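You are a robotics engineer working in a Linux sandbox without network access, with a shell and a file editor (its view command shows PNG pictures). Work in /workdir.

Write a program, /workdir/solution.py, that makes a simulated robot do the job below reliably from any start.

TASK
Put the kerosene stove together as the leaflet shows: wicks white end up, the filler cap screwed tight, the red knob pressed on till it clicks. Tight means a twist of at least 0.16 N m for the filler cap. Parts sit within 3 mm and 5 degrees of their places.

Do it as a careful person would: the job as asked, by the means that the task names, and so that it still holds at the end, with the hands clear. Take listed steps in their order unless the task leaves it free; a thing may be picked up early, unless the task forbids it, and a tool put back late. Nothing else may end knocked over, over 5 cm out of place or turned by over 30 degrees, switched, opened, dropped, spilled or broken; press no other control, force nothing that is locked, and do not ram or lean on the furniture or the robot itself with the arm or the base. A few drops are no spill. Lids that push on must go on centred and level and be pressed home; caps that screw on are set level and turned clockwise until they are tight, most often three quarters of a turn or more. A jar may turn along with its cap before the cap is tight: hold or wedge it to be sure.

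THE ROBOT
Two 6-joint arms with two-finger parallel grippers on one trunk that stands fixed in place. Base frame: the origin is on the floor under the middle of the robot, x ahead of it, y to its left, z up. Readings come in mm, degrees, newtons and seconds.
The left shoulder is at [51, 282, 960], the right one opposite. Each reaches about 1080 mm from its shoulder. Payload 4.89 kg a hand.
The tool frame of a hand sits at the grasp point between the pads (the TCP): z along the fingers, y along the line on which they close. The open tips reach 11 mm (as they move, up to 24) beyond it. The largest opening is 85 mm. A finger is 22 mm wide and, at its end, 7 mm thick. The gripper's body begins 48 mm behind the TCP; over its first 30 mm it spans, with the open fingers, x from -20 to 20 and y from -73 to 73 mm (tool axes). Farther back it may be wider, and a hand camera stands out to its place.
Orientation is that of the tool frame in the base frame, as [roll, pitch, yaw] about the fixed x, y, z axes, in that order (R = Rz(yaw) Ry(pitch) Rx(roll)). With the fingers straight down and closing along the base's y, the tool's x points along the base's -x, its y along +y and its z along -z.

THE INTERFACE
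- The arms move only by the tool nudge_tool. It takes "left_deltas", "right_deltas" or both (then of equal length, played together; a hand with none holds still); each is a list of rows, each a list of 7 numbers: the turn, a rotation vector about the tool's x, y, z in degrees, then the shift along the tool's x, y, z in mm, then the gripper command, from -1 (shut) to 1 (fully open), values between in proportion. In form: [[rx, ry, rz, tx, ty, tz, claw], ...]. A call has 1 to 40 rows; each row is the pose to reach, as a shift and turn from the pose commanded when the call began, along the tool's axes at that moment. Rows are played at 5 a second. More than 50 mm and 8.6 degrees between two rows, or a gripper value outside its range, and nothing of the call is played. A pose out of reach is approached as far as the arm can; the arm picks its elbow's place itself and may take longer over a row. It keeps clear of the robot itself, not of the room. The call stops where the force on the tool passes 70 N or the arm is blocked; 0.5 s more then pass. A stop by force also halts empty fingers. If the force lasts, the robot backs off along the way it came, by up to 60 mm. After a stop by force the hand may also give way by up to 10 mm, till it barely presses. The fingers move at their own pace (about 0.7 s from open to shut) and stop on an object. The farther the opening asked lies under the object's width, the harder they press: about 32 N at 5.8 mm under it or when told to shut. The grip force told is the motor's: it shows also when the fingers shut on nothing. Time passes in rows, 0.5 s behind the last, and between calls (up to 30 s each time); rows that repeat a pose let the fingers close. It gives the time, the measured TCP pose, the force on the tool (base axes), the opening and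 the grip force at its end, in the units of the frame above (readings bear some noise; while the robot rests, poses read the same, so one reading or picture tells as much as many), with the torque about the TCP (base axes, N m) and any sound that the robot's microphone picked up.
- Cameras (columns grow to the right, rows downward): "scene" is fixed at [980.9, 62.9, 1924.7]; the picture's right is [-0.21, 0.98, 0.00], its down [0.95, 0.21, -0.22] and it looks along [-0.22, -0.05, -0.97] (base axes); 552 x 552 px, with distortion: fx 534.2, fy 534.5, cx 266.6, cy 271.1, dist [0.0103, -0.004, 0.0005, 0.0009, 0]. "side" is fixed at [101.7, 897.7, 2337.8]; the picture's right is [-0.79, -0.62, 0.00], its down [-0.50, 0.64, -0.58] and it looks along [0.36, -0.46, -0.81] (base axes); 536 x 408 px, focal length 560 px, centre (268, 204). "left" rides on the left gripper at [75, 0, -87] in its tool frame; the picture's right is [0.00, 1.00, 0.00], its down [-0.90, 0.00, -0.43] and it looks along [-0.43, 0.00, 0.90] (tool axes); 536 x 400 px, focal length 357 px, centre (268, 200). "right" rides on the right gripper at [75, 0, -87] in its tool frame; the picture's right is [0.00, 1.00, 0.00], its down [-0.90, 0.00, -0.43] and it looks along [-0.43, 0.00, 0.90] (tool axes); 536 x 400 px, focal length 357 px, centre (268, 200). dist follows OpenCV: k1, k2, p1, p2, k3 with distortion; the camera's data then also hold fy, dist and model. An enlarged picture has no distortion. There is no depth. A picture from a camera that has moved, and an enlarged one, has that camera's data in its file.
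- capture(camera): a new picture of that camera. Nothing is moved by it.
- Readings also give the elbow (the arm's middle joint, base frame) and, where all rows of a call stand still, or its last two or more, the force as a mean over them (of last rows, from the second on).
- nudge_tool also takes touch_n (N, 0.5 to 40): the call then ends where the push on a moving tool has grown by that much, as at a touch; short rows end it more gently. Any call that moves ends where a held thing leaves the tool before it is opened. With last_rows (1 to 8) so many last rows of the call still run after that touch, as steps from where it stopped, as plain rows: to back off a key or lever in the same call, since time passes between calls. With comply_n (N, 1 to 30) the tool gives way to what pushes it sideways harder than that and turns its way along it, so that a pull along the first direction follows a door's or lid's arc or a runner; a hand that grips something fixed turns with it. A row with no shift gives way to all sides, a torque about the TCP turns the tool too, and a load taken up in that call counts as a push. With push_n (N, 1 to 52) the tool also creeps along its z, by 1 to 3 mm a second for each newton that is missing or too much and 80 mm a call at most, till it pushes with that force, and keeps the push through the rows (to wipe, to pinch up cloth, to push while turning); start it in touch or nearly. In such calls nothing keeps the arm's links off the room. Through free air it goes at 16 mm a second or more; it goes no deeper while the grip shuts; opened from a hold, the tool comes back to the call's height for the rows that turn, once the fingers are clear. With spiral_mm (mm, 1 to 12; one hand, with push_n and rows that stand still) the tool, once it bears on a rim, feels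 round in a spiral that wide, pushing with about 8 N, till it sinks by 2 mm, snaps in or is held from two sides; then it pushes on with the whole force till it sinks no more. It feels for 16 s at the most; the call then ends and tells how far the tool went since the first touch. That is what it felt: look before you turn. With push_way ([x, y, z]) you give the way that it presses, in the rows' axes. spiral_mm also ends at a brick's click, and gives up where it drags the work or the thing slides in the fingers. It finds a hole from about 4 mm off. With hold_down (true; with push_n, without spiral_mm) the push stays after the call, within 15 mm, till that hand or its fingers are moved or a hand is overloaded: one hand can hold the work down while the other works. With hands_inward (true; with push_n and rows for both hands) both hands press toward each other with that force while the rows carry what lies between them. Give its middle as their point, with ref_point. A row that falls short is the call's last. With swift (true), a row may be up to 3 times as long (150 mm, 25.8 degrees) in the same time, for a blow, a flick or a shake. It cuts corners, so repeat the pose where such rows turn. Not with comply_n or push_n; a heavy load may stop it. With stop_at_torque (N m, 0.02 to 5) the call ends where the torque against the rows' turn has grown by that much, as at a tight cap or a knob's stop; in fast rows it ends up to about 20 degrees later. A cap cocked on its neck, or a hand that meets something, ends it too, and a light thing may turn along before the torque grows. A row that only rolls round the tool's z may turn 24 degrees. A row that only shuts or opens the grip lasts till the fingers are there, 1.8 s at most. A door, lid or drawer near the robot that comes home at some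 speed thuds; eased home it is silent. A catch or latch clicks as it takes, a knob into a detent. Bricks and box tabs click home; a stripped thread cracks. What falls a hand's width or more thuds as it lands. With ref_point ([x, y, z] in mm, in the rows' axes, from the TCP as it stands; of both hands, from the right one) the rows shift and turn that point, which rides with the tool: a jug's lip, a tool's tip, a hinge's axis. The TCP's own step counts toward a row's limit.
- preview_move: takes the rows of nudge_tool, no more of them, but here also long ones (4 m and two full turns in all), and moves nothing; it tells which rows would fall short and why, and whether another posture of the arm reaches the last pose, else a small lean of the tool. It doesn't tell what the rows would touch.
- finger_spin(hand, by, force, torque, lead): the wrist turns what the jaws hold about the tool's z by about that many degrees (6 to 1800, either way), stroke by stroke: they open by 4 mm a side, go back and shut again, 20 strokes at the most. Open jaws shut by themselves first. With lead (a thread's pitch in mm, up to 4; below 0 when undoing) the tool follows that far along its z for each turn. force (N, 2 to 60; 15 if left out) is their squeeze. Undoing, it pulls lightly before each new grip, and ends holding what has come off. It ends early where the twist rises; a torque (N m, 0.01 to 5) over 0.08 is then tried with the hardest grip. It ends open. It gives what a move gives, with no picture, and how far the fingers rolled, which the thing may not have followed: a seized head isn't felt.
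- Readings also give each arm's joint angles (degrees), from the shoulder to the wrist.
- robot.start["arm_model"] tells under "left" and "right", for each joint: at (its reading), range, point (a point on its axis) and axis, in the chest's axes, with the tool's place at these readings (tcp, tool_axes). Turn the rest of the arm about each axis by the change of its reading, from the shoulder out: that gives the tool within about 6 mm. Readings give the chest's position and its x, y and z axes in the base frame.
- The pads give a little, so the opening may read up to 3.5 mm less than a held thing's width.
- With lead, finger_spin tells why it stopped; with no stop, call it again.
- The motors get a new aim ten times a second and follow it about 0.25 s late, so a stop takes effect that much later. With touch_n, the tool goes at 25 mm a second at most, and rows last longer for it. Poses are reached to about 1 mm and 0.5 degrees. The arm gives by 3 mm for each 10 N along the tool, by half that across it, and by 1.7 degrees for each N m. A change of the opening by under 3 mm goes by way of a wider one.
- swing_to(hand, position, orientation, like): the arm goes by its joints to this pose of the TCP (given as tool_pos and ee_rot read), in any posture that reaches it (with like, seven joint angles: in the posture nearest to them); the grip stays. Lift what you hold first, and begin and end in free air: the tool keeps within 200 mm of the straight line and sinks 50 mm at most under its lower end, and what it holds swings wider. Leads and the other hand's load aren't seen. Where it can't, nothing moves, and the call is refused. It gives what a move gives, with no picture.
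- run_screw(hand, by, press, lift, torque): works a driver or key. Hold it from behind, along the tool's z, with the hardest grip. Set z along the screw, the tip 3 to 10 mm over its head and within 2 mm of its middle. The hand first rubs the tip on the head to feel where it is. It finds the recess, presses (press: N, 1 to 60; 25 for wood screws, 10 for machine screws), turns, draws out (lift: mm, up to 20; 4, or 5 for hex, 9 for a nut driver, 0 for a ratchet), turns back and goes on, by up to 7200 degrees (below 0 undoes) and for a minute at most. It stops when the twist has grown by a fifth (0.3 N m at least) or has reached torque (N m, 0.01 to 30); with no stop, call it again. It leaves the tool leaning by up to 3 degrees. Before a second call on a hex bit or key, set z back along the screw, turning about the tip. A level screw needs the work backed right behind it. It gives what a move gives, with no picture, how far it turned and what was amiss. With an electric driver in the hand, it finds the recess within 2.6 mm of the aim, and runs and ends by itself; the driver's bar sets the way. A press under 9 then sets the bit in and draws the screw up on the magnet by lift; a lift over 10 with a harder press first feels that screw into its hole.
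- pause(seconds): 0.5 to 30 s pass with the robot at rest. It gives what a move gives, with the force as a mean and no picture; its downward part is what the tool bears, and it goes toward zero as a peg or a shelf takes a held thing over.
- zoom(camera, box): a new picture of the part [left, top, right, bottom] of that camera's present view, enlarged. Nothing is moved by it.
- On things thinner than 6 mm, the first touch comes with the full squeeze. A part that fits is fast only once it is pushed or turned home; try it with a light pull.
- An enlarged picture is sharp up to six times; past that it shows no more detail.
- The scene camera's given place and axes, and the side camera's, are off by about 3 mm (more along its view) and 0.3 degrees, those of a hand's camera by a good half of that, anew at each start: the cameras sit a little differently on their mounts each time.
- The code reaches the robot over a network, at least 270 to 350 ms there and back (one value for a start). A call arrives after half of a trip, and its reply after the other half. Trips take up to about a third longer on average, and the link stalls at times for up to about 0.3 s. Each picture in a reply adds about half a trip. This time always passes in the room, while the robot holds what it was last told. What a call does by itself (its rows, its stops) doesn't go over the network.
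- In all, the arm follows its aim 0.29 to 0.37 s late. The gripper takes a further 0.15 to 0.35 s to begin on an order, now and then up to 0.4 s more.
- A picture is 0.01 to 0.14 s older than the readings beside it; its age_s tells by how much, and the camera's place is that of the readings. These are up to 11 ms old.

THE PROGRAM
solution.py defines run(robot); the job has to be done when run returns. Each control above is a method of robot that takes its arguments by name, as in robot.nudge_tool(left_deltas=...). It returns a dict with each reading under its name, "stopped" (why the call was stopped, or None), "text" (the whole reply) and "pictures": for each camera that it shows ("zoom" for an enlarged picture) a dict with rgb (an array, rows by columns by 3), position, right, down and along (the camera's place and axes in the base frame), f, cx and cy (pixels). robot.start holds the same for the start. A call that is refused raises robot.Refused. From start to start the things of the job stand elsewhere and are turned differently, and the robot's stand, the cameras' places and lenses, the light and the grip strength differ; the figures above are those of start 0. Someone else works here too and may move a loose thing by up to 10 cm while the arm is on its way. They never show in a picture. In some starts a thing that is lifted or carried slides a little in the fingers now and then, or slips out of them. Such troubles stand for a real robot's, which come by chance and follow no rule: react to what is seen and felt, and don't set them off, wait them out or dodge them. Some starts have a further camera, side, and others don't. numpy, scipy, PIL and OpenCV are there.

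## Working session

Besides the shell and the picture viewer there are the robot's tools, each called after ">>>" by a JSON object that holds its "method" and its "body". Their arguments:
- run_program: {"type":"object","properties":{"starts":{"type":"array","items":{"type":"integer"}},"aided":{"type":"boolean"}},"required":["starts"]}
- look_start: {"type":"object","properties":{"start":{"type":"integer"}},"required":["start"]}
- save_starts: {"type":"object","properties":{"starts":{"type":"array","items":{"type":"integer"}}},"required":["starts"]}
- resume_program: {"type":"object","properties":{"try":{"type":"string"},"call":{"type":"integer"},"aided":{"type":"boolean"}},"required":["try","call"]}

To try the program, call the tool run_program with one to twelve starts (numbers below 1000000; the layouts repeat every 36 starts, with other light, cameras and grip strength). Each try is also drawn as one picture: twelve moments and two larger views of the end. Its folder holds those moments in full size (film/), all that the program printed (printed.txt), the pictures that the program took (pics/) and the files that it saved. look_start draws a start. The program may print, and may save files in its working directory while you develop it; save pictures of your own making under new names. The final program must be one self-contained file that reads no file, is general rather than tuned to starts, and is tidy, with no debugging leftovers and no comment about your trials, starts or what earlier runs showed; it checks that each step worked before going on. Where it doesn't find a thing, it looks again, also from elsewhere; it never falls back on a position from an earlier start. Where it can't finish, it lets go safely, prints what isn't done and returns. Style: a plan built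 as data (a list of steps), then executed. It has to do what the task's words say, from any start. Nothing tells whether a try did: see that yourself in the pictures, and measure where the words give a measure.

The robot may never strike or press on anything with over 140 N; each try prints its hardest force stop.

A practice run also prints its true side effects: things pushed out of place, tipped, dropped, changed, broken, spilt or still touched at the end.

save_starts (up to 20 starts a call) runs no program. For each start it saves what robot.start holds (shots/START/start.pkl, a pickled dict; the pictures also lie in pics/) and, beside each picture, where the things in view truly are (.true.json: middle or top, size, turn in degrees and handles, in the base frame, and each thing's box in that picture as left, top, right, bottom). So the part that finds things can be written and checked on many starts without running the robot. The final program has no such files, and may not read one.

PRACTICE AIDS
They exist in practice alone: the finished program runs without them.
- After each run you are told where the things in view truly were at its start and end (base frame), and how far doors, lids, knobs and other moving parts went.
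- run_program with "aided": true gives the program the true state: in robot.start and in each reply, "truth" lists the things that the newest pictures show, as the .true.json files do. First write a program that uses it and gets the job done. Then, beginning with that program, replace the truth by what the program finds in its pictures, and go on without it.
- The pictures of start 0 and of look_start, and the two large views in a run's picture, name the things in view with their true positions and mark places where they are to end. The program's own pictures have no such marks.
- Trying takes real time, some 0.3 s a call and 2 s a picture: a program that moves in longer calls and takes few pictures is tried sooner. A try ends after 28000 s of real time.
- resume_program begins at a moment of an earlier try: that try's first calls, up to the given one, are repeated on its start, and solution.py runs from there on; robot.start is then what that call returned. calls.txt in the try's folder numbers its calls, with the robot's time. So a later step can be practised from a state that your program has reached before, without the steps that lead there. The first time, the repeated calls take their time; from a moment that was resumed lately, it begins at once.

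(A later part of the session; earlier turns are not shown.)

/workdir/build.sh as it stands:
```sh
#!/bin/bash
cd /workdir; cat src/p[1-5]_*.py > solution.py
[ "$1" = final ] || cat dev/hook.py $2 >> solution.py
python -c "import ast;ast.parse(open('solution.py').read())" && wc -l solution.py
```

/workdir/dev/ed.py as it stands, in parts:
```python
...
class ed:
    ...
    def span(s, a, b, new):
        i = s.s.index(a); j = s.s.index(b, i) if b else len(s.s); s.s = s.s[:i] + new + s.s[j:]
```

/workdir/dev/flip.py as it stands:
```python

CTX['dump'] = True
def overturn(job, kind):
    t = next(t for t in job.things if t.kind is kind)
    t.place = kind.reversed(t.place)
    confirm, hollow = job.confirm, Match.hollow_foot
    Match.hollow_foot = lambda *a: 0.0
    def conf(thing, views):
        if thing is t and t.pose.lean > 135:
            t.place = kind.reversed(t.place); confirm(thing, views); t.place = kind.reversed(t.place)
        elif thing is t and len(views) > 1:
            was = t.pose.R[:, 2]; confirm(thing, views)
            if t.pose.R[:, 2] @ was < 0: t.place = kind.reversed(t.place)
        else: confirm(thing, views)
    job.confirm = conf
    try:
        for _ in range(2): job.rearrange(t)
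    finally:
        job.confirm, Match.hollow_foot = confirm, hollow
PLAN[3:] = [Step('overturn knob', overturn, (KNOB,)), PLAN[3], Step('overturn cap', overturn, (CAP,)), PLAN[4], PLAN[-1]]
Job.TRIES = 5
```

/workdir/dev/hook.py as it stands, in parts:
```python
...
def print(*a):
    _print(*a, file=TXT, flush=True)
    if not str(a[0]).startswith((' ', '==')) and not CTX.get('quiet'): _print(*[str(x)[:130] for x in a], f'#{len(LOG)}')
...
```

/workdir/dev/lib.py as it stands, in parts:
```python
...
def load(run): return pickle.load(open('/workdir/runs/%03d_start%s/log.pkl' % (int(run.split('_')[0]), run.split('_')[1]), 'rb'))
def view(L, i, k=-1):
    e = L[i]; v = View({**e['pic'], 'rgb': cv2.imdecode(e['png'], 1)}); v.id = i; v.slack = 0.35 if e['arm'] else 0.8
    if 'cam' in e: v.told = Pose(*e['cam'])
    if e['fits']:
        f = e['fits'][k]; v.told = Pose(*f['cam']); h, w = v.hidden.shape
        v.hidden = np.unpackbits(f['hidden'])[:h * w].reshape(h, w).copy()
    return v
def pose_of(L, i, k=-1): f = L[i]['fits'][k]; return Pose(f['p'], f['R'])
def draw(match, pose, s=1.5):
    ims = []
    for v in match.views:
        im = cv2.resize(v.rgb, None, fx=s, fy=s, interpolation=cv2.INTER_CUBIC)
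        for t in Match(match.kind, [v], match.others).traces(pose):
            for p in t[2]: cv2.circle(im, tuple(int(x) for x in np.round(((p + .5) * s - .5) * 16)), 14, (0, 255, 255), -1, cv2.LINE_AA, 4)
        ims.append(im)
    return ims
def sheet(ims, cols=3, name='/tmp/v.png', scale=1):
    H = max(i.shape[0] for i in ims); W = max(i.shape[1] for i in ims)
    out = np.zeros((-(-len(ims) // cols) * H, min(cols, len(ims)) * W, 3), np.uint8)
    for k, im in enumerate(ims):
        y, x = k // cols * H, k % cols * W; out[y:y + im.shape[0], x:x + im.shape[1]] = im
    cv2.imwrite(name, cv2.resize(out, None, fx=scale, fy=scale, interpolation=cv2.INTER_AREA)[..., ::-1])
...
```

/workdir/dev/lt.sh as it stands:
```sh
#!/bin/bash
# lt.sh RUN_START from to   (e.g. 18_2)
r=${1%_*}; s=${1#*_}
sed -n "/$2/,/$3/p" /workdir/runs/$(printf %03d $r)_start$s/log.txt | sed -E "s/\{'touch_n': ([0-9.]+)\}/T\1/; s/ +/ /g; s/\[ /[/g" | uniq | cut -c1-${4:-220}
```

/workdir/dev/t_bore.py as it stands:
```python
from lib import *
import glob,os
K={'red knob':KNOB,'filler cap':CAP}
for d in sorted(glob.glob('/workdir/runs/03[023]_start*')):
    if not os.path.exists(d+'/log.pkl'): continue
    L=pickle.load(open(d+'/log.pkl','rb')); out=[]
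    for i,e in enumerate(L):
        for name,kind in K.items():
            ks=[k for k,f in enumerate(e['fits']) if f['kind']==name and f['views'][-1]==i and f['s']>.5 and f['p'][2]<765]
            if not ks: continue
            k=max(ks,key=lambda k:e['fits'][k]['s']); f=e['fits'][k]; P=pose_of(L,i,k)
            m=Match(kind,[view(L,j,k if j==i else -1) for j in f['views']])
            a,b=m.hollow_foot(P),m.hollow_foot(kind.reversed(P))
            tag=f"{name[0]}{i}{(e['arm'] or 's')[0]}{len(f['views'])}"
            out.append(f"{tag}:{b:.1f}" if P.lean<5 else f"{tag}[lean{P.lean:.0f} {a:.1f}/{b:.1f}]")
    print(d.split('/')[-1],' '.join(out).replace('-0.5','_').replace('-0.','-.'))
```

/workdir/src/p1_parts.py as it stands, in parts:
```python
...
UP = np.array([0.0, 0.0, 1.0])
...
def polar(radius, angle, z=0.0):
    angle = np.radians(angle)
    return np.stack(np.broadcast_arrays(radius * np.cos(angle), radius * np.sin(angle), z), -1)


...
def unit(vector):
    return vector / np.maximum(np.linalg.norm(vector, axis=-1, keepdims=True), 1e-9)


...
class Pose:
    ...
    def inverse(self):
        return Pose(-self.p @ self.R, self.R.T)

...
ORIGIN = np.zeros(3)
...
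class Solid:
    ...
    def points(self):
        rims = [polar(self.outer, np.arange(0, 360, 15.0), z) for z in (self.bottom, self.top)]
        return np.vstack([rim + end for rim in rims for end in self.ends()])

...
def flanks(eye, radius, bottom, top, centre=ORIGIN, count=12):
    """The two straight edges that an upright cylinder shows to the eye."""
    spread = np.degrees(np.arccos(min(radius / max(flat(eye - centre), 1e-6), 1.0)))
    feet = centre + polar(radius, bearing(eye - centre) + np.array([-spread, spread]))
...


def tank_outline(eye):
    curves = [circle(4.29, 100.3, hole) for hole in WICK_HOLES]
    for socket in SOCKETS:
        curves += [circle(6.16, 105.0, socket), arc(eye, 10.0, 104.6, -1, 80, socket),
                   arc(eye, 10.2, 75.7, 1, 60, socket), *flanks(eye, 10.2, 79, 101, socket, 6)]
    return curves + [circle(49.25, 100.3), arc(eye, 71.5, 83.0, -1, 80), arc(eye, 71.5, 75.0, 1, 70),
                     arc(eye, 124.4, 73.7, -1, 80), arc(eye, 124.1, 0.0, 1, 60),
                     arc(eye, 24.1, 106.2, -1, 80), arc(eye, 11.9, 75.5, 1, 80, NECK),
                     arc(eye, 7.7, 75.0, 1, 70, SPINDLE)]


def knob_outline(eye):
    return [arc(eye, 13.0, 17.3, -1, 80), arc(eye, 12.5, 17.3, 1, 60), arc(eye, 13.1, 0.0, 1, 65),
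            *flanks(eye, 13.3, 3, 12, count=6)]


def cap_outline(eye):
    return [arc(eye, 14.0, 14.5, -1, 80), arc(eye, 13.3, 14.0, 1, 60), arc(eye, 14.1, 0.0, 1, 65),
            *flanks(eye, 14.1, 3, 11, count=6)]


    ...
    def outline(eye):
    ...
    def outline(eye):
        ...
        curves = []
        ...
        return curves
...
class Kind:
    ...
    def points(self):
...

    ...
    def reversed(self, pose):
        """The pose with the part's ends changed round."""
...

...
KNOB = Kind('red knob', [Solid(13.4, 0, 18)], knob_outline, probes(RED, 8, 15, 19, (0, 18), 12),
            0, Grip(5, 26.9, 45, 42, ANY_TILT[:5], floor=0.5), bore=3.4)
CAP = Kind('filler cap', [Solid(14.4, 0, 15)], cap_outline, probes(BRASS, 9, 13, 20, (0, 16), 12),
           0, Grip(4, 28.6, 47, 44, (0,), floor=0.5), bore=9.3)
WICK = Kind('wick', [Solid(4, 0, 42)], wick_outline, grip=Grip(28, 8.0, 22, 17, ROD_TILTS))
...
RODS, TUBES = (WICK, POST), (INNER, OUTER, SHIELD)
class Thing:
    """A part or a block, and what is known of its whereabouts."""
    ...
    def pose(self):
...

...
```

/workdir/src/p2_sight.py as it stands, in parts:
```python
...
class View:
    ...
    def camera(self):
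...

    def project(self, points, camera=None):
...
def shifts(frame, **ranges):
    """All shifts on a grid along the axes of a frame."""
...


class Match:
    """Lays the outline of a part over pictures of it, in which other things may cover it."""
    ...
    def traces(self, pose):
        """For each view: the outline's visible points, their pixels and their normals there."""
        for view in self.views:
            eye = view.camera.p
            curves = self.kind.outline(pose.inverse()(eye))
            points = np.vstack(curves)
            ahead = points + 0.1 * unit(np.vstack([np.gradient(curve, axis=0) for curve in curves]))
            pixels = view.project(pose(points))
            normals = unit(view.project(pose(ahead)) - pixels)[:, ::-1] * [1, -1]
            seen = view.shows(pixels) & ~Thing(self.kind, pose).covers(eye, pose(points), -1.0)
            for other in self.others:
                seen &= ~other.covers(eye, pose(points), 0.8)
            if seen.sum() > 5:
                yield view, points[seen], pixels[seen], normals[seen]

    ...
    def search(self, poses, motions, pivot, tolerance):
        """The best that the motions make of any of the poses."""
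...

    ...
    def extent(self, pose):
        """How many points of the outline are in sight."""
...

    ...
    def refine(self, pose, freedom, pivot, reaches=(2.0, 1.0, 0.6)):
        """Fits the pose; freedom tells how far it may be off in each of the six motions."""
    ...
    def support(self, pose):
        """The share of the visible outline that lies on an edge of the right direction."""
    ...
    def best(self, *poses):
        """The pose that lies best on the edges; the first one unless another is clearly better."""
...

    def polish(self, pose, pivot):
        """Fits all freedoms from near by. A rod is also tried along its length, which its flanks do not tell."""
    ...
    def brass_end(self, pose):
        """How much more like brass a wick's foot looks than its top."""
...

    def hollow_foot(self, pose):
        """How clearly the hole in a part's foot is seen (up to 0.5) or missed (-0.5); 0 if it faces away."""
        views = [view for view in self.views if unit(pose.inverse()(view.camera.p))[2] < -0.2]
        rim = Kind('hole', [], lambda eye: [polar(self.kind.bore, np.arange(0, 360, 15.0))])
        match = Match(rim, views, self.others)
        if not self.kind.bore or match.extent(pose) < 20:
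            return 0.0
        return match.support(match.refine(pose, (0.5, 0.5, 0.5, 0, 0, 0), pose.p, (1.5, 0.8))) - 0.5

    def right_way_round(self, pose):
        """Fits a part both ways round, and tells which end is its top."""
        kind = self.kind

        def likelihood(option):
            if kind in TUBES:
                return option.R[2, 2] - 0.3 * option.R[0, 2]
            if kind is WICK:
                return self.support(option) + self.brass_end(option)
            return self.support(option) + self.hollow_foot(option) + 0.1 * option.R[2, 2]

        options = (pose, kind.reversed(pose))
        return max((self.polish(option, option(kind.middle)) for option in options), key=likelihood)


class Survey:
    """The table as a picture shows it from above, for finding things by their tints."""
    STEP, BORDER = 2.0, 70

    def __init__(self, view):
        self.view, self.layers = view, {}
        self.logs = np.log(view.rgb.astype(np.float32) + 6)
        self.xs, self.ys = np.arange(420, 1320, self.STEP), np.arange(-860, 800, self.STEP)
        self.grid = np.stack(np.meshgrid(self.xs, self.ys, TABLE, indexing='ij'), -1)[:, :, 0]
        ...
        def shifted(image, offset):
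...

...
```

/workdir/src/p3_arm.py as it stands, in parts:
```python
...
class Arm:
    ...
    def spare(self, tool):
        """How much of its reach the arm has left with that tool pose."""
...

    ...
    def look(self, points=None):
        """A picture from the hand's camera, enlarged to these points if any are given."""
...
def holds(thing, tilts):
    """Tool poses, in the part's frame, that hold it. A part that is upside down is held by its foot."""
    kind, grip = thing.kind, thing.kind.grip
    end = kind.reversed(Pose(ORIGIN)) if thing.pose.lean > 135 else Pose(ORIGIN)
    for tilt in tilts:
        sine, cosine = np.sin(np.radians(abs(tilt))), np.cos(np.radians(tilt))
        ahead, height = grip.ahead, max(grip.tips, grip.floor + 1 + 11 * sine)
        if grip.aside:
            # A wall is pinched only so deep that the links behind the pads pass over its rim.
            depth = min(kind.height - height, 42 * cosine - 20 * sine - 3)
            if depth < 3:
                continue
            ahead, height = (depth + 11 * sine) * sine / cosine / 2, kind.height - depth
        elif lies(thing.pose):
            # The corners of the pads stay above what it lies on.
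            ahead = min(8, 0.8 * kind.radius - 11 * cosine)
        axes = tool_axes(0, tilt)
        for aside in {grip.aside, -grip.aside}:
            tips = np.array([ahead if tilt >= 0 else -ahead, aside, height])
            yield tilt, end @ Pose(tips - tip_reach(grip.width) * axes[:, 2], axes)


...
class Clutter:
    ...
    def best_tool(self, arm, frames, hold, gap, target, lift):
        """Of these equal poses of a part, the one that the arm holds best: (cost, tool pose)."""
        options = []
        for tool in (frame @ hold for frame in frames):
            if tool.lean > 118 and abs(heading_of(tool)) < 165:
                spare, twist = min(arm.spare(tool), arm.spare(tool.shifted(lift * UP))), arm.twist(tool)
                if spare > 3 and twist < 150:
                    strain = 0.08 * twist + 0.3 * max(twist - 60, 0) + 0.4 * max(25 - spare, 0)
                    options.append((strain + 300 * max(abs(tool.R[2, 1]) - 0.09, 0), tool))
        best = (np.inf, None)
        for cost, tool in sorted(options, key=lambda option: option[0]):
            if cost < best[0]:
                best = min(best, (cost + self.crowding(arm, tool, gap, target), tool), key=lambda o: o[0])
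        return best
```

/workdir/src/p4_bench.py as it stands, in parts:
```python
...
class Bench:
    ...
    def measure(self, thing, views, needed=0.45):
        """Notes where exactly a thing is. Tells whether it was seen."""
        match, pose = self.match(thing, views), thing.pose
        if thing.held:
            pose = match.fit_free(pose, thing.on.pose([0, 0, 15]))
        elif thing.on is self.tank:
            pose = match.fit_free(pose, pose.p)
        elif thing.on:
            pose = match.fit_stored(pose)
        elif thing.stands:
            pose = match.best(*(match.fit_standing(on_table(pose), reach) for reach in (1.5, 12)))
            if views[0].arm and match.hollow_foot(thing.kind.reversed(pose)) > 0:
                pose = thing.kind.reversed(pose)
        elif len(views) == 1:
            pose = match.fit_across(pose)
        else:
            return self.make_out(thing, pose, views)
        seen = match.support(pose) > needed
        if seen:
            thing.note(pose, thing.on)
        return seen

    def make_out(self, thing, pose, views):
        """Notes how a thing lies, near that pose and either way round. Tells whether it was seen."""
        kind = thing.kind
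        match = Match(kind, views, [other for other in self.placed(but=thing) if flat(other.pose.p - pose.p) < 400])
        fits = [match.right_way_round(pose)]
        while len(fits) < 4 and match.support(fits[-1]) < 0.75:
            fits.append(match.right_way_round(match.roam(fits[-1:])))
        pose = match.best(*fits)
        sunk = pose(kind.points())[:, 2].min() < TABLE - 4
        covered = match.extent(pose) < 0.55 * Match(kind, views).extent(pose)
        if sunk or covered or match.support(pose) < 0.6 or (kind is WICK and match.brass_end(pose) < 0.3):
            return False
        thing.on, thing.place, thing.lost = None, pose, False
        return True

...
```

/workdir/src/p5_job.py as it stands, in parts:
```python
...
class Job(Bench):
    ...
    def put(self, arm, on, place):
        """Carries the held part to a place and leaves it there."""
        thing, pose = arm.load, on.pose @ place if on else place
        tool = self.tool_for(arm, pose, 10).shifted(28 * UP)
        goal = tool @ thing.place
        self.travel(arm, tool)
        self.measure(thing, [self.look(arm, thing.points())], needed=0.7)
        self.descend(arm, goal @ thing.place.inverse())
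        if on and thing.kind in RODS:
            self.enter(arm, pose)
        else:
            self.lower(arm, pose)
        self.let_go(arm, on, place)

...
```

```bash
cd /workdir/dev; ./lt.sh 35_14 "== screw" "END" 150 | grep -v "see [^f]\|see fla\|survey" | head -90
```

```text
== screw the filler cap on (400s real, call 194)
 195l t487 n3 [723.4 103.8 881.2] F[-0.7 -0.3 0.6] g43.9/0 
 196l t491 n11 [713.7 94.4 883.8] F[-0.3 -0.2 0.1] g47.1/0 
 see filler cap [76] 0.56/52 [715.4 95.4 740.0 lean 0.0 yaw 67.3]
 see filler cap [76] 0.68/41 [715.4 95.4 755.0 lean 180.0 yaw -112.7]
screw the filler cap on: the filler cap is upside down
 198l t496 n16 [398.9 330.7 1041.3] F[1.4 0.9 1. ] g47.1/0 
 208r t509 n22 [895.4 -2.5 891.8] F[-0.7 0.3 0.8] g62.0/0 
 210r t512 n2 [897.4 -4.5 891.8] F[0.3 0.9 0.2] g62.0/0 T4 
 211r t514 n8 [898.2 -6.2 861.6] F[-0.3 -0.5 0. ] g62.0/0 T4 
 212r t517 n2 [898.1 -6. 863.4] F[-0.8 0.3 3. ] g48.8/23 
 GRASP tank right head 17 tilt 15 gap 48.8 hold [32.1 0. 117.3]
 213r t518 n3 [898.1 -6. 863.4] F[-0.6 1.2 -10.4] g48.8/23 
 214r t521 n7 [869. 7.3 863.6] F[8. -4.2 -7.2] g48.8/23 
 215r t522 n3 [868.8 7.4 863.6] F[7.2 -5.3 -0.6] g48.8/23 
 216r t525 n2 [868.8 7.4 863.7] F[0. -0.2 0.5] g63.1/0 
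 217r t527 n4 [865. 9.9 894. ] F[0. -0.2 -0.2] g63.1/0 
 219r t542 n21 [399.8 -330.1 1039.8] F[0.7 0.2 0.4] g63.1/0 
 220l t546 n14 [694.5 104.3 1018.6] F[1.1 0.2 -0.1] g85.0/0 
 222l t549 n8 [675.6 219.7 984.9] F[-0.1 0.2 0.2] g85.0/0 
 224l t554 n14 [590.8 53.9 985.3] F[0.8 0.3 0.6] g85.0/0 
 see filler cap [88, 89, 90] 0.69/123 [714.5 94.9 756.9 lean 176.0 yaw -112.5]
 see filler cap [88, 89, 90] 0.60/156 [715.8 95.3 741.6 lean 5.1 yaw 67.4]
 see filler cap [88, 89, 90] 0.69/123 [714.5 94.9 756.9 lean 176.0 yaw -112.5]
 see filler cap [88, 89, 90] 0.85/123 [714.7 94.9 757.1 lean 177.5 yaw -117.1]
 see filler cap [88, 89, 90] 0.77/156 [714.5 94.8 742.6 lean 1.7 yaw 66.6]
 see filler cap [88, 89, 90] 0.69/123 [714.5 94.9 756.9 lean 176.0 yaw -112.5]
 see filler cap [88, 89, 90] 0.77/156 [714.5 94.8 742.6 lean 1.7 yaw 66.6]
 226l t562 n13 [400.6 328.7 1040.1] F[0.6 -0.6 0. ] g85.0/0 
 227r t568 n21 [706.6 109.1 884.6] F[-0.3 0.1 -0.8] g46.7/0 
 see filler cap [91] 0.79/52 [714.4 96.3 740.0 lean 0.0 yaw 66.6]
 see filler cap [91] 0.95/41 [714.4 96.3 755.0 lean 180.0 yaw -113.4]
screw the filler cap on: the filler cap is upside down
 229r t574 n20 [400.9 -329.1 1038.5] F[1. -0.6 0.7] g46.7/0 
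 239l t593 n14 [698.4 103.6 1018.4] F[-0.1 -0.3 -0.2] g85.0/0 
 241l t596 n8 [671.2 221.6 984.9] F[0.1 -0.7 0.3] g85.0/0 
 243l t601 n14 [590. 56.6 984.5] F[0.9 -0.3 0.5] g85.0/0 
 see filler cap [101, 102, 103] 0.84/123 [714.8 95.1 756.7 lean 177.5 yaw -113.5]
 see filler cap [101, 102, 103] 0.54/156 [715.3 95.5 741.7 lean 3.9 yaw 66.6]
 see filler cap [101, 102, 103] 0.84/123 [714.8 95.1 756.7 lean 177.5 yaw -113.5]
 245l t607 n9 [705.8 99.6 874.2] F[0.3 0. 0.7] g47.0/0 
 see filler cap [104] 0.68/41 [714.8 95.1 756.3 lean 177.5 yaw -113.5]
 247l t612 n16 [705.4 95.2 801.7] F[-0.8 -1. -0.5] g47.0/0 T4 
 see filler cap [105] 0.78/41 [714.5 94.5 756.1 lean 177.5 yaw -113.5]
 249l t616 n9 [706.4 96. 769.2] F[0.7 -1.2 0.1] g47.0/0 T4 
 250l t618 n2 [706.3 96. 769.3] F[0. -1.2 0.5] g27.7/22 
 GRASP filler cap left head -16 tilt 26 gap 27.7 hold [-1.5 0. 15.4]
 251l t619 n2 [705.6 97.1 779.7] F[0.2 -0.1 0. ] g0.0/14 
screw the filler cap on: the filler cap slipped out of the fingers
 252l t620 n9 [705.4 97. 779.7] F[0.9 0.3 0.2] g0.0/16 stopped in row 1 (left hand): the held thing left the tool; the commanded pose is now the measu
 253l t623 n9 [705. 97.2 1019.1] F[-0.1 0. 0.5] g0.0/15 
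 254l t627 n17 [399.4 328.3 1040.5] F[-1.4 0.1 -0.5] g0.0/16 
 see filler cap [115] 0.94/52 [726.3 97.1 740.0 lean 0.0 yaw 0.0]
 265l t641 n17 [724.7 95.2 879.6] F[-0.5 -0.9 -0.3] g47.1/0 
 see filler cap [116] 0.67/52 [726.8 96.9 740.0 lean 0.0 yaw 0.0]
 see filler cap [116] 0.76/41 [726.8 96.9 755.0 lean 180.0 yaw 180.0]
screw the filler cap on: the filler cap is upside down
 267l t646 n16 [401.3 330.5 1039.7] F[-0.6 0.7 0.7] g47.1/0 
 277l t666 n14 [711.4 105.6 1016.8] F[-0.1 0.4 0. ] g85.1/0 
 279l t669 n8 [681. 222.2 983.5] F[0.4 0.5 -0.6] g85.1/0 
 281l t674 n14 [604.2 55.2 984.4] F[0.8 0. -0.1] g85.1/0 
 see filler cap [126, 127, 128] 0.66/123 [725.8 96.8 756.2 lean 174.3 yaw 179.2]
 see filler cap [126, 127, 128] 0.63/156 [727.7 96.4 741.4 lean 7.3 yaw 0.1]
 see filler cap [126, 127, 128] 0.61/156 [727.9 96.4 741.5 lean 8.1 yaw -6.7]
 see filler cap [126, 127, 128] 0.73/123 [725.9 96.7 755.3 lean 169.4 yaw 173.5]
 see filler cap [126, 127, 128] 0.61/156 [727.9 96.4 741.5 lean 8.1 yaw -6.7]
 see filler cap [126, 127, 128] 0.60/156 [727.6 96.2 741.2 lean 7.0 yaw -6.9]
 see filler cap [126, 127, 128] 0.66/123 [725.8 96.8 756.1 lean 173.6 yaw 172.6]
 see filler cap [126, 127, 128] 0.60/156 [727.6 96.2 741.2 lean 7.0 yaw -6.9]
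 see filler cap [126, 127, 128] 0.59/156 [728.2 96.3 740.9 lean 8.2 yaw -13.2]
 see filler cap [126, 127, 128] 0.71/123 [725.9 96.7 755.0 lean 169.4 yaw 167.9]
 see filler cap [126, 127, 128] 0.63/156 [727.7 96.4 741.4 lean 7.3 yaw 0.1]
 see filler cap [126, 127, 128] 0.61/156 [727.9 96.4 741.5 lean 8.1 yaw -6.7]
 see filler cap [126, 127, 128] 0.60/156 [727.6 96.2 741.2 lean 7.0 yaw -6.9]
 see filler cap [126, 127, 128] 0.59/156 [728.2 96.3 740.9 lean 8.2 yaw -13.2]
 see filler cap [126, 127, 128] 0.63/156 [727.7 96.4 741.4 lean 7.3 yaw 0.1]
 283l t686 n13 [399. 331. 1042.1] F[-0.1 -0.6 0.4] g85.1/0 
 284r t692 n21 [718.7 110.8 888.5] F[0.5 0.7 0.7] g46.7/0 
 see filler cap [129] 0.73/52 [727.5 98.0 743.9 lean 7.2 yaw -0.1]
 286r t697 n19 [715.8 113.7 800.6] F[0.1 1.1 0.2] g46.7/0 T4 
 see filler cap [130] 0.56/39 [727.5 97.3 744.4 lean 10.1 yaw 0.4]
 288r t700 n2 [714.9 115. 800.5] F[-0.2 -0.2 0.6] g46.7/0 T4 
 289r t702 n9 [716.9 114.6 766.6] F[0. 0.3 0.2] g46.7/0 T4 
 290r t704 n2 [717. 114.4 766.3] F[-0.6 -0.5 -0.4] g0.0/19 stopped in row 2 (right hand): the held thing left the tool; the commanded pose is now the 
 291r t706 n2 [716.3 114.2 767.7] F[-1.2 0.1 0.3] g0.0/18 
 292r t708 n2 [716.3 114.1 767.6] F[0.3 -0.5 0. ] g47.5/0 
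 293r t710 n4 [715.1 113.6 800.9] F[-0.2 0.2 0. ] g47.5/0 
screw the filler cap on: the fingers did not close on the filler cap
 294r t712 n4 [717.2 113.6 896.5] F[-0.5 -0.7 0.3] g47.5/0 
 295r t717 n21 [396.4 -326. 1038.5] F[0.2 -0.7 -0.2] g47.5/0 
```

```bash
cd /workdir/dev; ./lt.sh 35_5 "== overturn knob" "put on" 190 | grep -v "see [^r]" | head -24; echo; ./lt.sh 35_22 "641.6 232.2" "END" 150 | grep -v "see [^f]\|see fla\|survey" | head -60
```

```text
== overturn knob (133s real, call 35)
 36r t107 n11 [755.7 -347.2 1020.9] F[-0.4 0.7 -0.2] g85.3/0 
 38r t111 n8 [673.3 -263.4 986. ] F[0.7 0. -0.9] g85.3/0 
 40r t115 n14 [693.3 -447.9 985.6] F[-0.2 0. 0.1] g85.3/0 
 see red knob [22, 23, 24] 0.78/147 [776.7 -347.0 740.0 lean 0.0 yaw 0.0]
 42r t121 n10 [762.2 -346.5 880.3] F[-0.4 0. -0.2] g45.1/0 
 see red knob [25] 0.86/37 [775.3 -347.0 740.0 lean 0.0 yaw 0.0]
 44r t126 n17 [761.3 -347.1 801. ] F[-0.2 -0.8 0.4] g45.1/0 T4 
 see red knob [26] 0.67/49 [775.4 -347.2 740.0 lean 0.0 yaw 0.0]
 46r t130 n9 [762.4 -347.5 766.5] F[-0.1 -0.1 0.2] g45.1/0 T4 
 47r t132 n2 [762.4 -347.5 766.7] F[0.2 -0.2 0. ] g26.5/40 
 GRASP red knob right head -0 tilt 43 gap 26.5 hold [-3.7 0. 15.1]
 48r t134 n2 [761.7 -346.9 776.9] F[0.4 -0.3 0.2] g26.5/40 
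 49r t136 n4 [762.3 -347.1 888.6] F[0.7 0.2 0.9] g26.5/40 
 50r t140 n15 [772.8 -338.5 850. ] F[0.4 -0.5 -0.4] g26.5/40 
 see red knob [27] 0.69/26 [765.6 -341.9 838.2 lean 90.9 yaw -171.9]
 see red knob [27] 0.69/26 [765.6 -342.0 837.9 lean 91.1 yaw -85.8]
 see red knob [27] 0.69/26 [765.6 -341.9 838.2 lean 90.9 yaw -171.9]
 HELD red knob False slid [0. 0. 0.] turn [0. 0. 0.] 
 52r t144 n13 [775.4 -337.1 794.8] F[0.8 0.2 -0.2] g26.5/40 T4 
 53r t149 n25 [775.7 -337.1 768.7] F[-0.1 0.1 1.1] g26.5/40 T3.0 TOUCH@20
 54r t151 n2 [775.7 -337.1 768.7] F[0.3 0. -0.1] g41.6/0 
 55r t153 n5 [788. -330.4 782.9] F[0.7 -0.5 0.2] g41.6/0 right hand out of reach, approached as far as the arm can: row 3 (row 3: joint 3 at its end (1 is at the shoulder); short by 10.0 mm 
 56r t154 n4 [787.5 -329.3 785. ] F[0.1 0. -0.1] g41.6/0 right hand out of reach, approached as far as the arm can: row 2 (row 2: joint 3 at its end (1 is at the shoulder); short by 7.0 mm a

put on None [641.6 232.2 754.4 lean 90.0 yaw 67.3]
 244l t577 n5 [673.5 252.5 927.4] F[0.2 0.1 0.2] g44.5/0 
 245l t580 n9 [616.2 234.6 1024.7] F[0.9 -0.4 -0.1] g84.8/0 
 247l t583 n8 [575.9 345.8 991.6] F[0.1 -0.3 -0.8] g84.8/0 
 249l t588 n14 [516.3 170.1 990.4] F[-0.5 -0.1 0.2] g84.8/0 
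 see filler cap [94, 95, 96] 0.29/145 [641.7 232.2 754.9 lean 91.0 yaw 49.7]
 see filler cap [94, 95, 96] 0.32/123 [628.6 224.8 754.5 lean 89.9 yaw 140.0]
 see filler cap [94, 95, 96] 0.29/145 [641.7 232.2 754.9 lean 91.0 yaw 49.7]
 see filler cap [94, 95, 96] 0.80/145 [644.3 234.5 755.4 lean 87.8 yaw 126.6]
 see filler cap [94, 95, 96] 0.72/123 [632.0 226.9 756.0 lean 91.8 yaw -51.0]
 see filler cap [94, 95, 96] 0.80/145 [644.3 234.5 755.4 lean 87.8 yaw 126.6]
 see filler cap [94, 95, 96] 0.29/145 [641.7 232.2 754.9 lean 91.0 yaw 49.7]
 see filler cap [94, 95, 96] 0.80/145 [644.3 234.5 755.4 lean 87.8 yaw 126.6]
 251l t594 n9 [602.1 208.2 905.3] F[0.3 0. -0.3] g47.5/0 
 see filler cap [97] 0.63/41 [643.9 234.7 754.3 lean 87.9 yaw 126.4]
 253l t600 n24 [602.4 209.5 791.8] F[0.4 1.4 -0.7] g47.5/0 T4 
 see filler cap [98] 0.83/52 [643.3 234.3 754.9 lean 87.9 yaw 126.1]
 255l t603 n2 [601.4 209.4 792.1] F[-0.1 -0.8 0.8] g47.5/0 T4 
 256l t605 n9 [621.4 221.3 768.5] F[0.8 0.4 -0.2] g47.5/0 T4 
 257l t607 n2 [621.3 221.2 768.4] F[0.4 0. 1.3] g28.9/28 
 GRASP filler cap left head 31 tilt 45 gap 28.9 hold [-8.5 -0. 27.6]
 258l t609 n2 [621.2 221.3 778.4] F[-0.5 -1. -0.8] g28.9/28 
 259l t611 n6 [620.3 220.7 940.6] F[-0.4 0.4 -0.6] g28.9/28 
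 260l t614 n13 [653.6 235.9 941.2] F[-0.6 -0.1 0.3] g28.9/28 
 see filler cap [99] 0.57/37 [641.3 231.0 914.6 lean 3.1 yaw 177.3]
 see filler cap [99] 0.78/41 [635.9 231.8 901.8 lean 13.3 yaw 177.8]
 HELD filler cap True slid [-7.3 -1.1 13. ] turn [-7.9 7.7 -7.1] BIG
 262l t622 n28 [651.9 241.1 809.6] F[-0.1 0. 0.5] g28.9/28 T4 
 263l t628 n25 [652.1 241.2 772.1] F[-0.4 0.8 -0.5] g28.9/28 T3.0 
screw the filler cap on: the filler cap meets nothing to stand on
 264l t630 n7 [651.4 242. 954.2] F[0.7 -1.4 -0.4] g28.9/28 
 265l t634 n13 [607.7 214.3 953.2] F[0.4 -0.4 -0.2] g28.9/28 
 see filler cap [100] 0.76/34 [633.5 230.8 940.2 lean 86.6 yaw 126.1]
 HELD filler cap True slid [4.7 0.3 -9.8] turn [-0.4 1.8 -0.3] BIG
 267l t642 n33 [616.3 218.3 794.9] F[0.4 -0.3 -0.5] g28.9/28 T4 
 268l t647 n25 [617.1 218.6 768.3] F[1. 0.8 0.3] g28.9/28 T3.0 TOUCH@21
 269l t649 n2 [617.2 218.1 768.9] F[0.1 1.1 3. ] g43.4/0 
 270l t651 n5 [595. 205.3 793.6] F[-0.2 -0.2 -0.6] g43.4/0 
put on None [643.3 234.3 754.9 lean 87.9 yaw 126.1]
 271l t653 n4 [595.1 205.1 889.6] F[-0.5 -0.2 -0.5] g43.4/0 
 272l t656 n13 [400.5 329.9 1040.2] F[-0.5 -0.5 0.7] g43.4/0 
 282l t668 n9 [617.5 236.6 1025.3] F[-0.4 0.1 0.2] g85.0/0 
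 284l t672 n8 [578. 348.4 991.5] F[-0.4 0.5 0.1] g85.0/0 
 286l t676 n14 [519.6 169.7 991.3] F[0.9 0.3 0. ] g85.0/0 
 see filler cap [110, 111, 112] 0.32/145 [643.4 233.7 754.5 lean 88.8 yaw 121.6]
 see filler cap [110, 111, 112] 0.41/123 [630.0 226.5 753.8 lean 91.4 yaw -60.3]
 see filler cap [110, 111, 112] 0.32/145 [643.4 233.7 754.5 lean 88.8 yaw 121.6]
 see filler cap [110, 111, 112] 0.76/156 [642.3 229.8 755.6 lean 91.0 yaw 99.7]
 see filler cap [110, 111, 112] 0.80/123 [628.2 226.5 755.5 lean 88.8 yaw -79.9]
 see filler cap [110, 111, 112] 0.76/156 [642.3 229.8 755.6 lean 91.0 yaw 99.7]
 see filler cap [110, 111, 112] 0.32/145 [643.4 233.7 754.5 lean 88.8 yaw 121.6]
 see filler cap [110, 111, 112] 0.76/156 [642.3 229.8 755.6 lean 91.0 yaw 99.7]
 288l t682 n9 [593.9 217.6 921.1] F[-0.5 -0.2 -0.3] g47.3/0 
 290l t690 n27 [593.6 218.1 791.1] F[-0.4 -0.5 1.1] g47.3/0 T4 
 see filler cap [114] 0.87/52 [640.8 230.0 755.4 lean 91.0 yaw 99.9]
 292l t692 n2 [591.5 218.3 791.2] F[-0.4 -0.2 0.2] g47.3/0 T4 
 293l t695 n9 [614.6 224.7 767.9] F[0.1 0.4 0.1] g47.3/0 T4 
 294l t697 n2 [614.5 224.7 767.9] F[-1.3 -0.1 -1. ] g28.6/28 
 GRASP filler cap left head 13 tilt 48 gap 28.6 hold [-8.6 0. 28.2]
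 295l t698 n2 [614.4 224.2 777.1] F[0.5 0.3 -0.7] g28.6/28 
```

```bash
cd /workdir/dev; python - <<'E'
import sys; sys.path.insert(0,'/workdir/dev')
from ed import *
with ed('p1') as e:
    e("""def tank_outline(eye):""","""def hollow(eye, radius):
    \"\"\"The rim of a hole in a part's foot, if that faces the eye.\"\"\"
    return [polar(radius, np.arange(0, 360, 15.0))] if unit(eye)[2] < -0.2 else []


def tank_outline(eye):""")
    e("""            *flanks(eye, 13.3, 3, 12, count=6)]""","""            *flanks(eye, 13.3, 3, 12, count=6), *hollow(eye, KNOB.bore)]""")
    e("""            *flanks(eye, 14.1, 3, 11, count=6)]""","""            *flanks(eye, 14.1, 3, 11, count=6), *hollow(eye, CAP.bore)]""")
with ed('p2') as e:
    e.span("    def hollow_foot(self, pose):","class Survey:",'''    def hollow_foot(self, pose):
        """How clearly the hole in a part's foot is seen (up to 0.5) or missed (-0.5); 0 if it faces away."""
        views = [view for view in self.views if self.kind.bore and hollow(pose.inverse()(view.camera.p), 1)]
        match = Match(Kind('hole', [], lambda eye: [polar(self.kind.bore, np.arange(0, 360, 15.0))]),
                      views, self.others)
        if match.extent(pose) < 20:
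            return 0.0
        return match.support(match.refine(pose, (1, 1, 1, 0, 0, 0), pose.p, (2.0, 0.8))) - 0.5

    def likelihood(self, pose):
        """How well a pose suits the pictures, with what tells the part's ends apart."""
        if self.kind in TUBES:
            return self.support(pose) + 0.5 * np.sign(pose.R[2, 2] - 0.3 * pose.R[0, 2])
        if self.kind is WICK:
            return self.support(pose) + min(self.brass_end(pose), 0.3)
        ends = self.hollow_foot(pose) - self.hollow_foot(self.kind.reversed(pose))
        return self.support(pose) + ends + 0.1 * pose.R[2, 2]

    def right_way_round(self, pose):
        """Fits a part both ways round, and tells which end is its top."""
        options = (pose, self.kind.reversed(pose))
        return max((self.polish(option, option(self.kind.middle)) for option in options), key=self.likelihood)


''')
with ed('p3') as e:
    e("""            ahead = min(8, 0.8 * kind.radius - 11 * cosine)
""","""            ahead = min(8, 0.8 * kind.radius - 11 * cosine)
        elif height > grip.tips:
            # A low part is gripped near the lower corner of the pads.
            ahead = max(ahead, 11 * sine * cosine)
""")
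    e("""                spare, twist = min(arm.spare(tool), arm.spare(tool.shifted(lift * UP))), arm.twist(tool)
""","""                spare = min(arm.spare(tool.shifted(by)) for by in (ORIGIN, lift * UP, -40 * tool.R[:, 2]))
                twist = arm.twist(tool)
""")
with ed('p4') as e:
    e("pose = match.best(*fits)\n","pose = max(fits, key=match.likelihood)\n")
with ed('p5') as e:
    e("""        self.measure(thing, [self.look(arm, thing.points())], needed=0.7)
""","""        if thing.kind.size > 20:
            self.measure(thing, [self.look(arm, thing.points())], needed=0.7)
""")
E
sed -n '/def hollow_foot/,/^class Survey/p' ../src/p2_sight.py | tail -12; cat ed.py
cat > t_bore2.py <<'E'
from lib import *
import glob,os
K={'red knob':KNOB,'filler cap':CAP}
class B(Bench):
    def __init__(s): s.things=[]
for d in sorted(glob.glob('/workdir/runs/035_start*')):
    L=pickle.load(open(d+'/log.pkl','rb')); out=[]
    for i,e in enumerate(L):
        if e['step'].startswith('overturn'): continue
        for name,kind in K.items():
            ks=[k for k,f in enumerate(e['fits']) if f['kind']==name and f['views'][-1]==i and len(f['views'])==3 and f['p'][2]<765]
            if not ks: continue
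            k=ks[0]; f=e['fits'][k]; P=pose_of(L,i,k); t=Thing(kind,P)
            vs=[view(L,j) for j in f['views']]; ok=B().make_out(t,P,vs); m=Match(kind,vs); p=t.pose
            out.append(f"{name[0]}{i}:{int(ok)} z{p.p[2]:.1f} l{p.lean:.0f} s{m.support(p):.2f} h{m.hollow_foot(p):.1f}/{m.hollow_foot(kind.reversed(p)):.1f}")
    print(d.split('/')[-1],' | '.join(out),flush=True)
E
timeout 550 python t_bore2.py
```

```text
        if self.kind is WICK:
            return self.support(pose) + min(self.brass_end(pose), 0.3)
        ends = self.hollow_foot(pose) - self.hollow_foot(self.kind.reversed(pose))
        return self.support(pose) + ends + 0.1 * pose.R[2, 2]

    def right_way_round(self, pose):
        """Fits a part both ways round, and tells which end is its top."""
        options = (pose, self.kind.reversed(pose))
        return max((self.polish(option, option(self.kind.middle)) for option in options), key=self.likelihood)


class Survey:
"""usage: from ed import *; with ed('p4') as e: e(old, new)"""
import glob
class ed:
    def __init__(s, n): s.p = glob.glob(f'/workdir/src/{n}*.py')[0] if not n.endswith('.py') else n; s.s = open(s.p).read()
    def __enter__(s): return s
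    def __exit__(s, t, *a):
        if t is None: open(s.p, 'w').write(s.s)
    def __call__(s, a, b):
        assert s.s.count(a) == 1, (s.s.count(a), a); s.s = s.s.replace(a, b)
    def span(s, a, b, new):
        i = s.s.index(a); j = s.s.index(b, i) if b else len(s.s); s.s = s.s[:i] + new + s.s[j:]
035_start14 r50:1 z759.0 l178 s0.67 h0.2/0.0 | r56:1 z753.9 l90 s0.65 h0.0/-0.4 | f90:1 z756.9 l178 s0.75 h0.2/0.0 | f103:1 z756.2 l177 s0.69 h0.2/0.0 | f128:1 z755.8 l176 s0.70 h0.2/0.0
035_start17 r49:1 z759.2 l178 s0.75 h0.4/0.0 | r54:1 z754.1 l89 s0.70 h0.0/-0.5 | f86:1 z756.6 l177 s0.71 h0.2/0.0 | f92:1 z754.5 l90 s0.81 h0.0/-0.2
035_start22 r47:1 z759.5 l178 s0.81 h0.4/0.0 | r53:1 z753.6 l89 s0.69 h0.0/-0.4 | f90:1 z742.1 l6 s0.65 h0.0/0.1 | f96:1 z755.5 l88 s0.81 h0.0/-0.3 | f112:1 z755.6 l91 s0.75 h0.0/-0.2
035_start3 r64:1 z759.1 l179 s0.69 h0.4/0.0 | r70:1 z754.1 l90 s0.74 h0.0/-0.3 | f102:1 z756.4 l177 s0.71 h0.3/0.0 | f108:1 z755.3 l90 s0.77 h0.5/-0.2
035_start5 f81:1 z756.9 l175 s0.69 h0.2/0.0 | f87:1 z754.4 l90 s0.77 h0.0/-0.2
035_start9 r47:1 z759.2 l179 s0.75 h0.4/0.0 | r53:1 z753.8 l89 s0.75 h0.0/-0.4 | f91:1 z756.5 l177 s0.75 h0.3/0.0 | f97:1 z755.1 l87 s0.75 h0.0/-0.3
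```

```bash
cd /workdir/dev; cat > t_bore3.py <<'E'
from lib import *
ims=[]
for r,i,kind in (('35_22',90,CAP),('35_14',128,CAP),('35_14',50,KNOB)):
    L=load(r); f=L[i]['fits'][0]; vs=[view(L,j) for j in f['views']]; m=Match(kind,vs)
    P=pose_of(L,i,0); 
    for o in (P,kind.reversed(P)):
        p=m.polish(o,o(kind.middle)); print(r,p.p,round(p.lean),m.support(p),m.hollow_foot(p),m.hollow_foot(kind.reversed(p)),m.likelihood(p))
    p=m.polish(P,P(kind.middle))
    for v,im in zip(vs,draw(m,p,2.2)):
        c=((v.project(p(kind.middle))+.5)*2.2).astype(int); ims.append(im[max(c[1]-150,0):c[1]+150,c[0]-150:c[0]+150])
sheet(ims,3)
E
python t_bore3.py
```

```text
35_22 [650.58 196.29 756.46] 177 0.6358974358974359 0.08333333333333337 0.0 0.619329225789405
35_22 [651.4  196.35 742.18] 4 0.5897435897435898 0.0 0.08333333333333337 0.6061531552451354
35_14 [726.06  96.77 755.82] 176 0.7025641025641025 0.19444444444444442 0.0 0.7972732075846143
35_14 [727.7   96.34 741.37] 7 0.6346153846153846 0.0 0.02777777777777779 0.7060532612069568
35_14 [ 732.89 -354.86  759.34] 178 0.6243386243386243 0.16666666666666663 0.0 0.6910437337484852
35_14 [ 733.3  -355.56  741.61] 4 0.6122448979591837 0.0 0.20833333333333337 0.5037136853854361
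```

View /tmp/v.png

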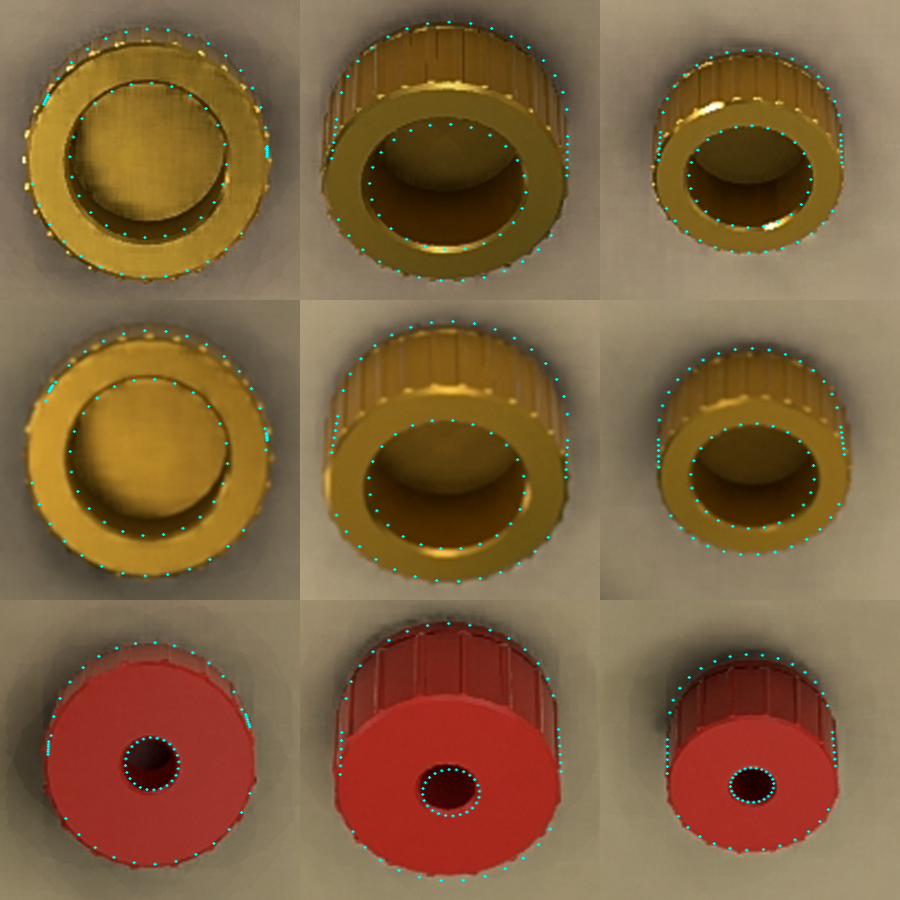

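```bash
cd /workdir/dev; python - <<'E'
import sys; sys.path.insert(0,'/workdir/dev')
from ed import *
with ed('p1') as e:
    e("bore=9.3","bore=9.5")
with ed('p2') as e:
    e.span("        views = [view for view in self.views if self.kind.bore","    def likelihood",'''        rim, shares = Kind('hole', [], lambda eye: hollow(eye, self.kind.bore)), []
        for view in self.views if self.kind.bore else ():
            match = Match(rim, [view], self.others)
            if match.extent(pose) >= 20:
                fit = match.search([pose], shifts(pose, x=(1.5, 0.5), y=(1.5, 0.5)), pose.p, 0.3)
                shares.append(match.support(match.refine(fit, (1, 1, 1, 0, 0, 0), pose.p, (0.6,))))
        return np.mean(shares or 0.5) - 0.5

''')
    e("""            curves = self.kind.outline(pose.inverse()(eye))
""","""            curves = self.kind.outline(pose.inverse()(eye))
            if not curves:
                continue
""")
E
timeout 250 python t_bore2.py; timeout 300 python t_bore.py | sed -E 's/[rf][0-9]+s1:[^ ]+ ?//g' | cut -c1-330
```

```text
035_start14 r50:1 z759.0 l178 s0.67 h0.5/0.0 | r56:1 z753.9 l90 s0.65 h0.0/-0.3 | f90:1 z756.9 l178 s0.73 h0.4/0.0 | f103:1 z756.4 l178 s0.74 h0.4/0.0 | f128:1 z756.5 l179 s0.71 h0.4/0.0
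035_start17 r49:1 z759.4 l178 s0.76 h0.5/0.0 | r54:1 z754.1 l89 s0.70 h0.0/-0.5 | f86:1 z756.0 l177 s0.69 h0.4/0.0 | f92:1 z754.6 l90 s0.81 h0.0/-0.3
035_start22 r47:1 z759.5 l178 s0.81 h0.4/0.0 | r53:1 z753.6 l90 s0.72 h0.0/-0.4 | f90:1 z756.6 l179 s0.69 h0.4/0.0 | f96:1 z755.5 l88 s0.81 h0.0/-0.2 | f112:1 z755.6 l91 s0.75 h0.0/-0.2
035_start3 r64:1 z759.1 l179 s0.69 h0.5/0.0 | r70:1 z754.1 l90 s0.74 h0.0/-0.3 | f102:1 z756.4 l178 s0.77 h0.3/0.0 | f108:1 z755.2 l90 s0.76 h0.5/-0.3
035_start5 f81:1 z756.8 l177 s0.67 h0.4/0.0 | f87:1 z754.4 l90 s0.76 h0.0/-0.2
035_start9 r47:1 z759.2 l179 s0.75 h0.4/0.0 | r53:1 z753.8 l89 s0.75 h0.0/-0.4 | f91:1 z756.3 l178 s0.82 h0.4/0.0 | f97:1 z754.8 l87 s0.68 h0.0/-0.4
030_start180 r22r1:-.4 r23r1:-.4 f29l1:_ f30l1:-.3
030_start181 r62r1:-.4 r63r1:-.4 f69l1:_ f70l1:-.2
030_start182 r25r1:-.3 f31l1:-.2 f32l1:-.2
030_start183 r24r1:-.4 r25r1:_ f31r1:-.4 f32r1:-.2
030_start184 r39r1:-.4 r40r1:_ f46l1:-.3 f47l1:-.3
030_start185 r22r1:_ r23r1:-.4 f29l1:-.3 f30l1:-.3
030_start186 r24r1:_ r25r1:-.4 f31l1:_ f32l1:-.3
030_start187 r42r1:_ r43r1:-.4 f49l1:_ f50l1:-.3
030_start188 r24r1:-.4 r25r1:-.4 f31l1:-.4 f43l1:-.1 f44l1:-.2
030_start189 r22r1:-.3 r23r1:_ f31l1:_ f32l1:-.2
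030_start190 r22r1:-.4 r23r1:-.4 f29l1:-.4 f30l1:-.2
030_start191 r25r1:-.4 r26r1:_ f32l1:-.4 f33l1:-.2
032_start192 r37r1:-.4 r38r1:-.4 r50r1:-.3 r51r1:_ f57l1:-.3 f58l1:-.3
032_start193 r22r1:-.4 r23r1:_ f31r1:-.2 f32r1:-.3
032_start194 r37r1:_ r38r1:-.4 f44l1:-.4 f45l1:-.2
032_start195 r26r1:-.4 r27r1:-.4 f33l1:-.3 f34l1:-.2
032_start196 r38r1:-.3 r39r1:_ f45l1:-.4 f46l1:-.1
032_start197 r25r1:_ r26r1:_ f32l1:-.4 f33l1:-.2 f47l1:0.4 f48l1:0.4 f71l1:0.5 f72l1:0.4 f95l1:0.5 f96l1:0.4 f119l1:0.5 f120l1:0.5 f143l1:0.4 f144l1:0.4 f167l1:0.5 f168l1:0.4 f191l1:0.5 f192l1:0.4 f215l1:0.4 f216l1:0.5 f239l1:0.5 f251l1:0.4 f252l1:0.5 f275l1:0.4 f276l1:0.5
032_start198 r24r1:-.4 r25r1:-.4 f33l1:_ f34l1:-.3
032_start199 r22r1:_ r23r1:_ f29l1:-.3 f30l1:-.3
032_start200 r24r1:_ r25r1:-.4 f31l1:-.4 f32l1:-.2
032_start201 r25r1:_ r26r1:_ f32l1:-.3 f33l1:-.2
032_start202 r22r1:_ r23r1:_ f29l1:-.4 f30l1:-.3
032_start203 r25r1:-.4 r26r1:-.4 f32l1:-.4 f33l1:-.1
033_start0 r24r3:_ r25r1:_ r26r1:_ r30r3[lean89 0.5/0.0] r31r1[lean87 0.0/0.5] r32r1[lean87 0.0/0.5] f40l3:-.3 f41l1:-.3 f42l1:-.4 f46l3[lean89 0.5/0.0] f47r1[lean91 0.0/0.3]
033_start17 r27r3:-.4 r28r1:_ r32r3[lean93 0.0/0.4] r33r1[lean90 0.0/0.4] r34r1[lean90 0.0/0.4] f42l3:-.4 f43r1:-.4 f44r1:-.2 f48r3[lean89 0.5/0.0] r49l1:-.0 f49l1[lean90 0.0/0.2] r50l1:0.0 f50l1[lean90 0.0/0.3]
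033_start22 r24r3:-.4 r25r1:_ r26r1:_ r30r3[lean89 0.5/0.0] r31r1[lean87 0.0/0.4] r32r1[lean87 0.0/0.3] f40l3:-.3 f42l1:-.3 f46l3[lean89 0.0/0.2] f47l1[lean89 0.0/0.4] f48l1[lean89 0.0/0.4]
033_start9 r24r3:-.4 r25r1:-.4 r26r1:_ r38r1:-.4 r39r1:-.4 r41r1:-.4 r42r1:-.4 f50l3:-.3 f51l1:-.3 f52l1:-.1 f65l1:-.4 f83l3:-.3 f85l1:-.4 f89l3[lean89 0.4/0.0] f90l1[lean88 0.0/0.4] f91l1[lean88 0.0/0.3]
```

```bash
cd /workdir; sed -i 's/match.hollow_foot(thing.kind.reversed(pose)) > 0:/match.hollow_foot(thing.kind.reversed(pose)) > 0.15:/' src/p4_bench.py; ./build.sh dev dev/flip.py
```

```text
1970 solution.py
```

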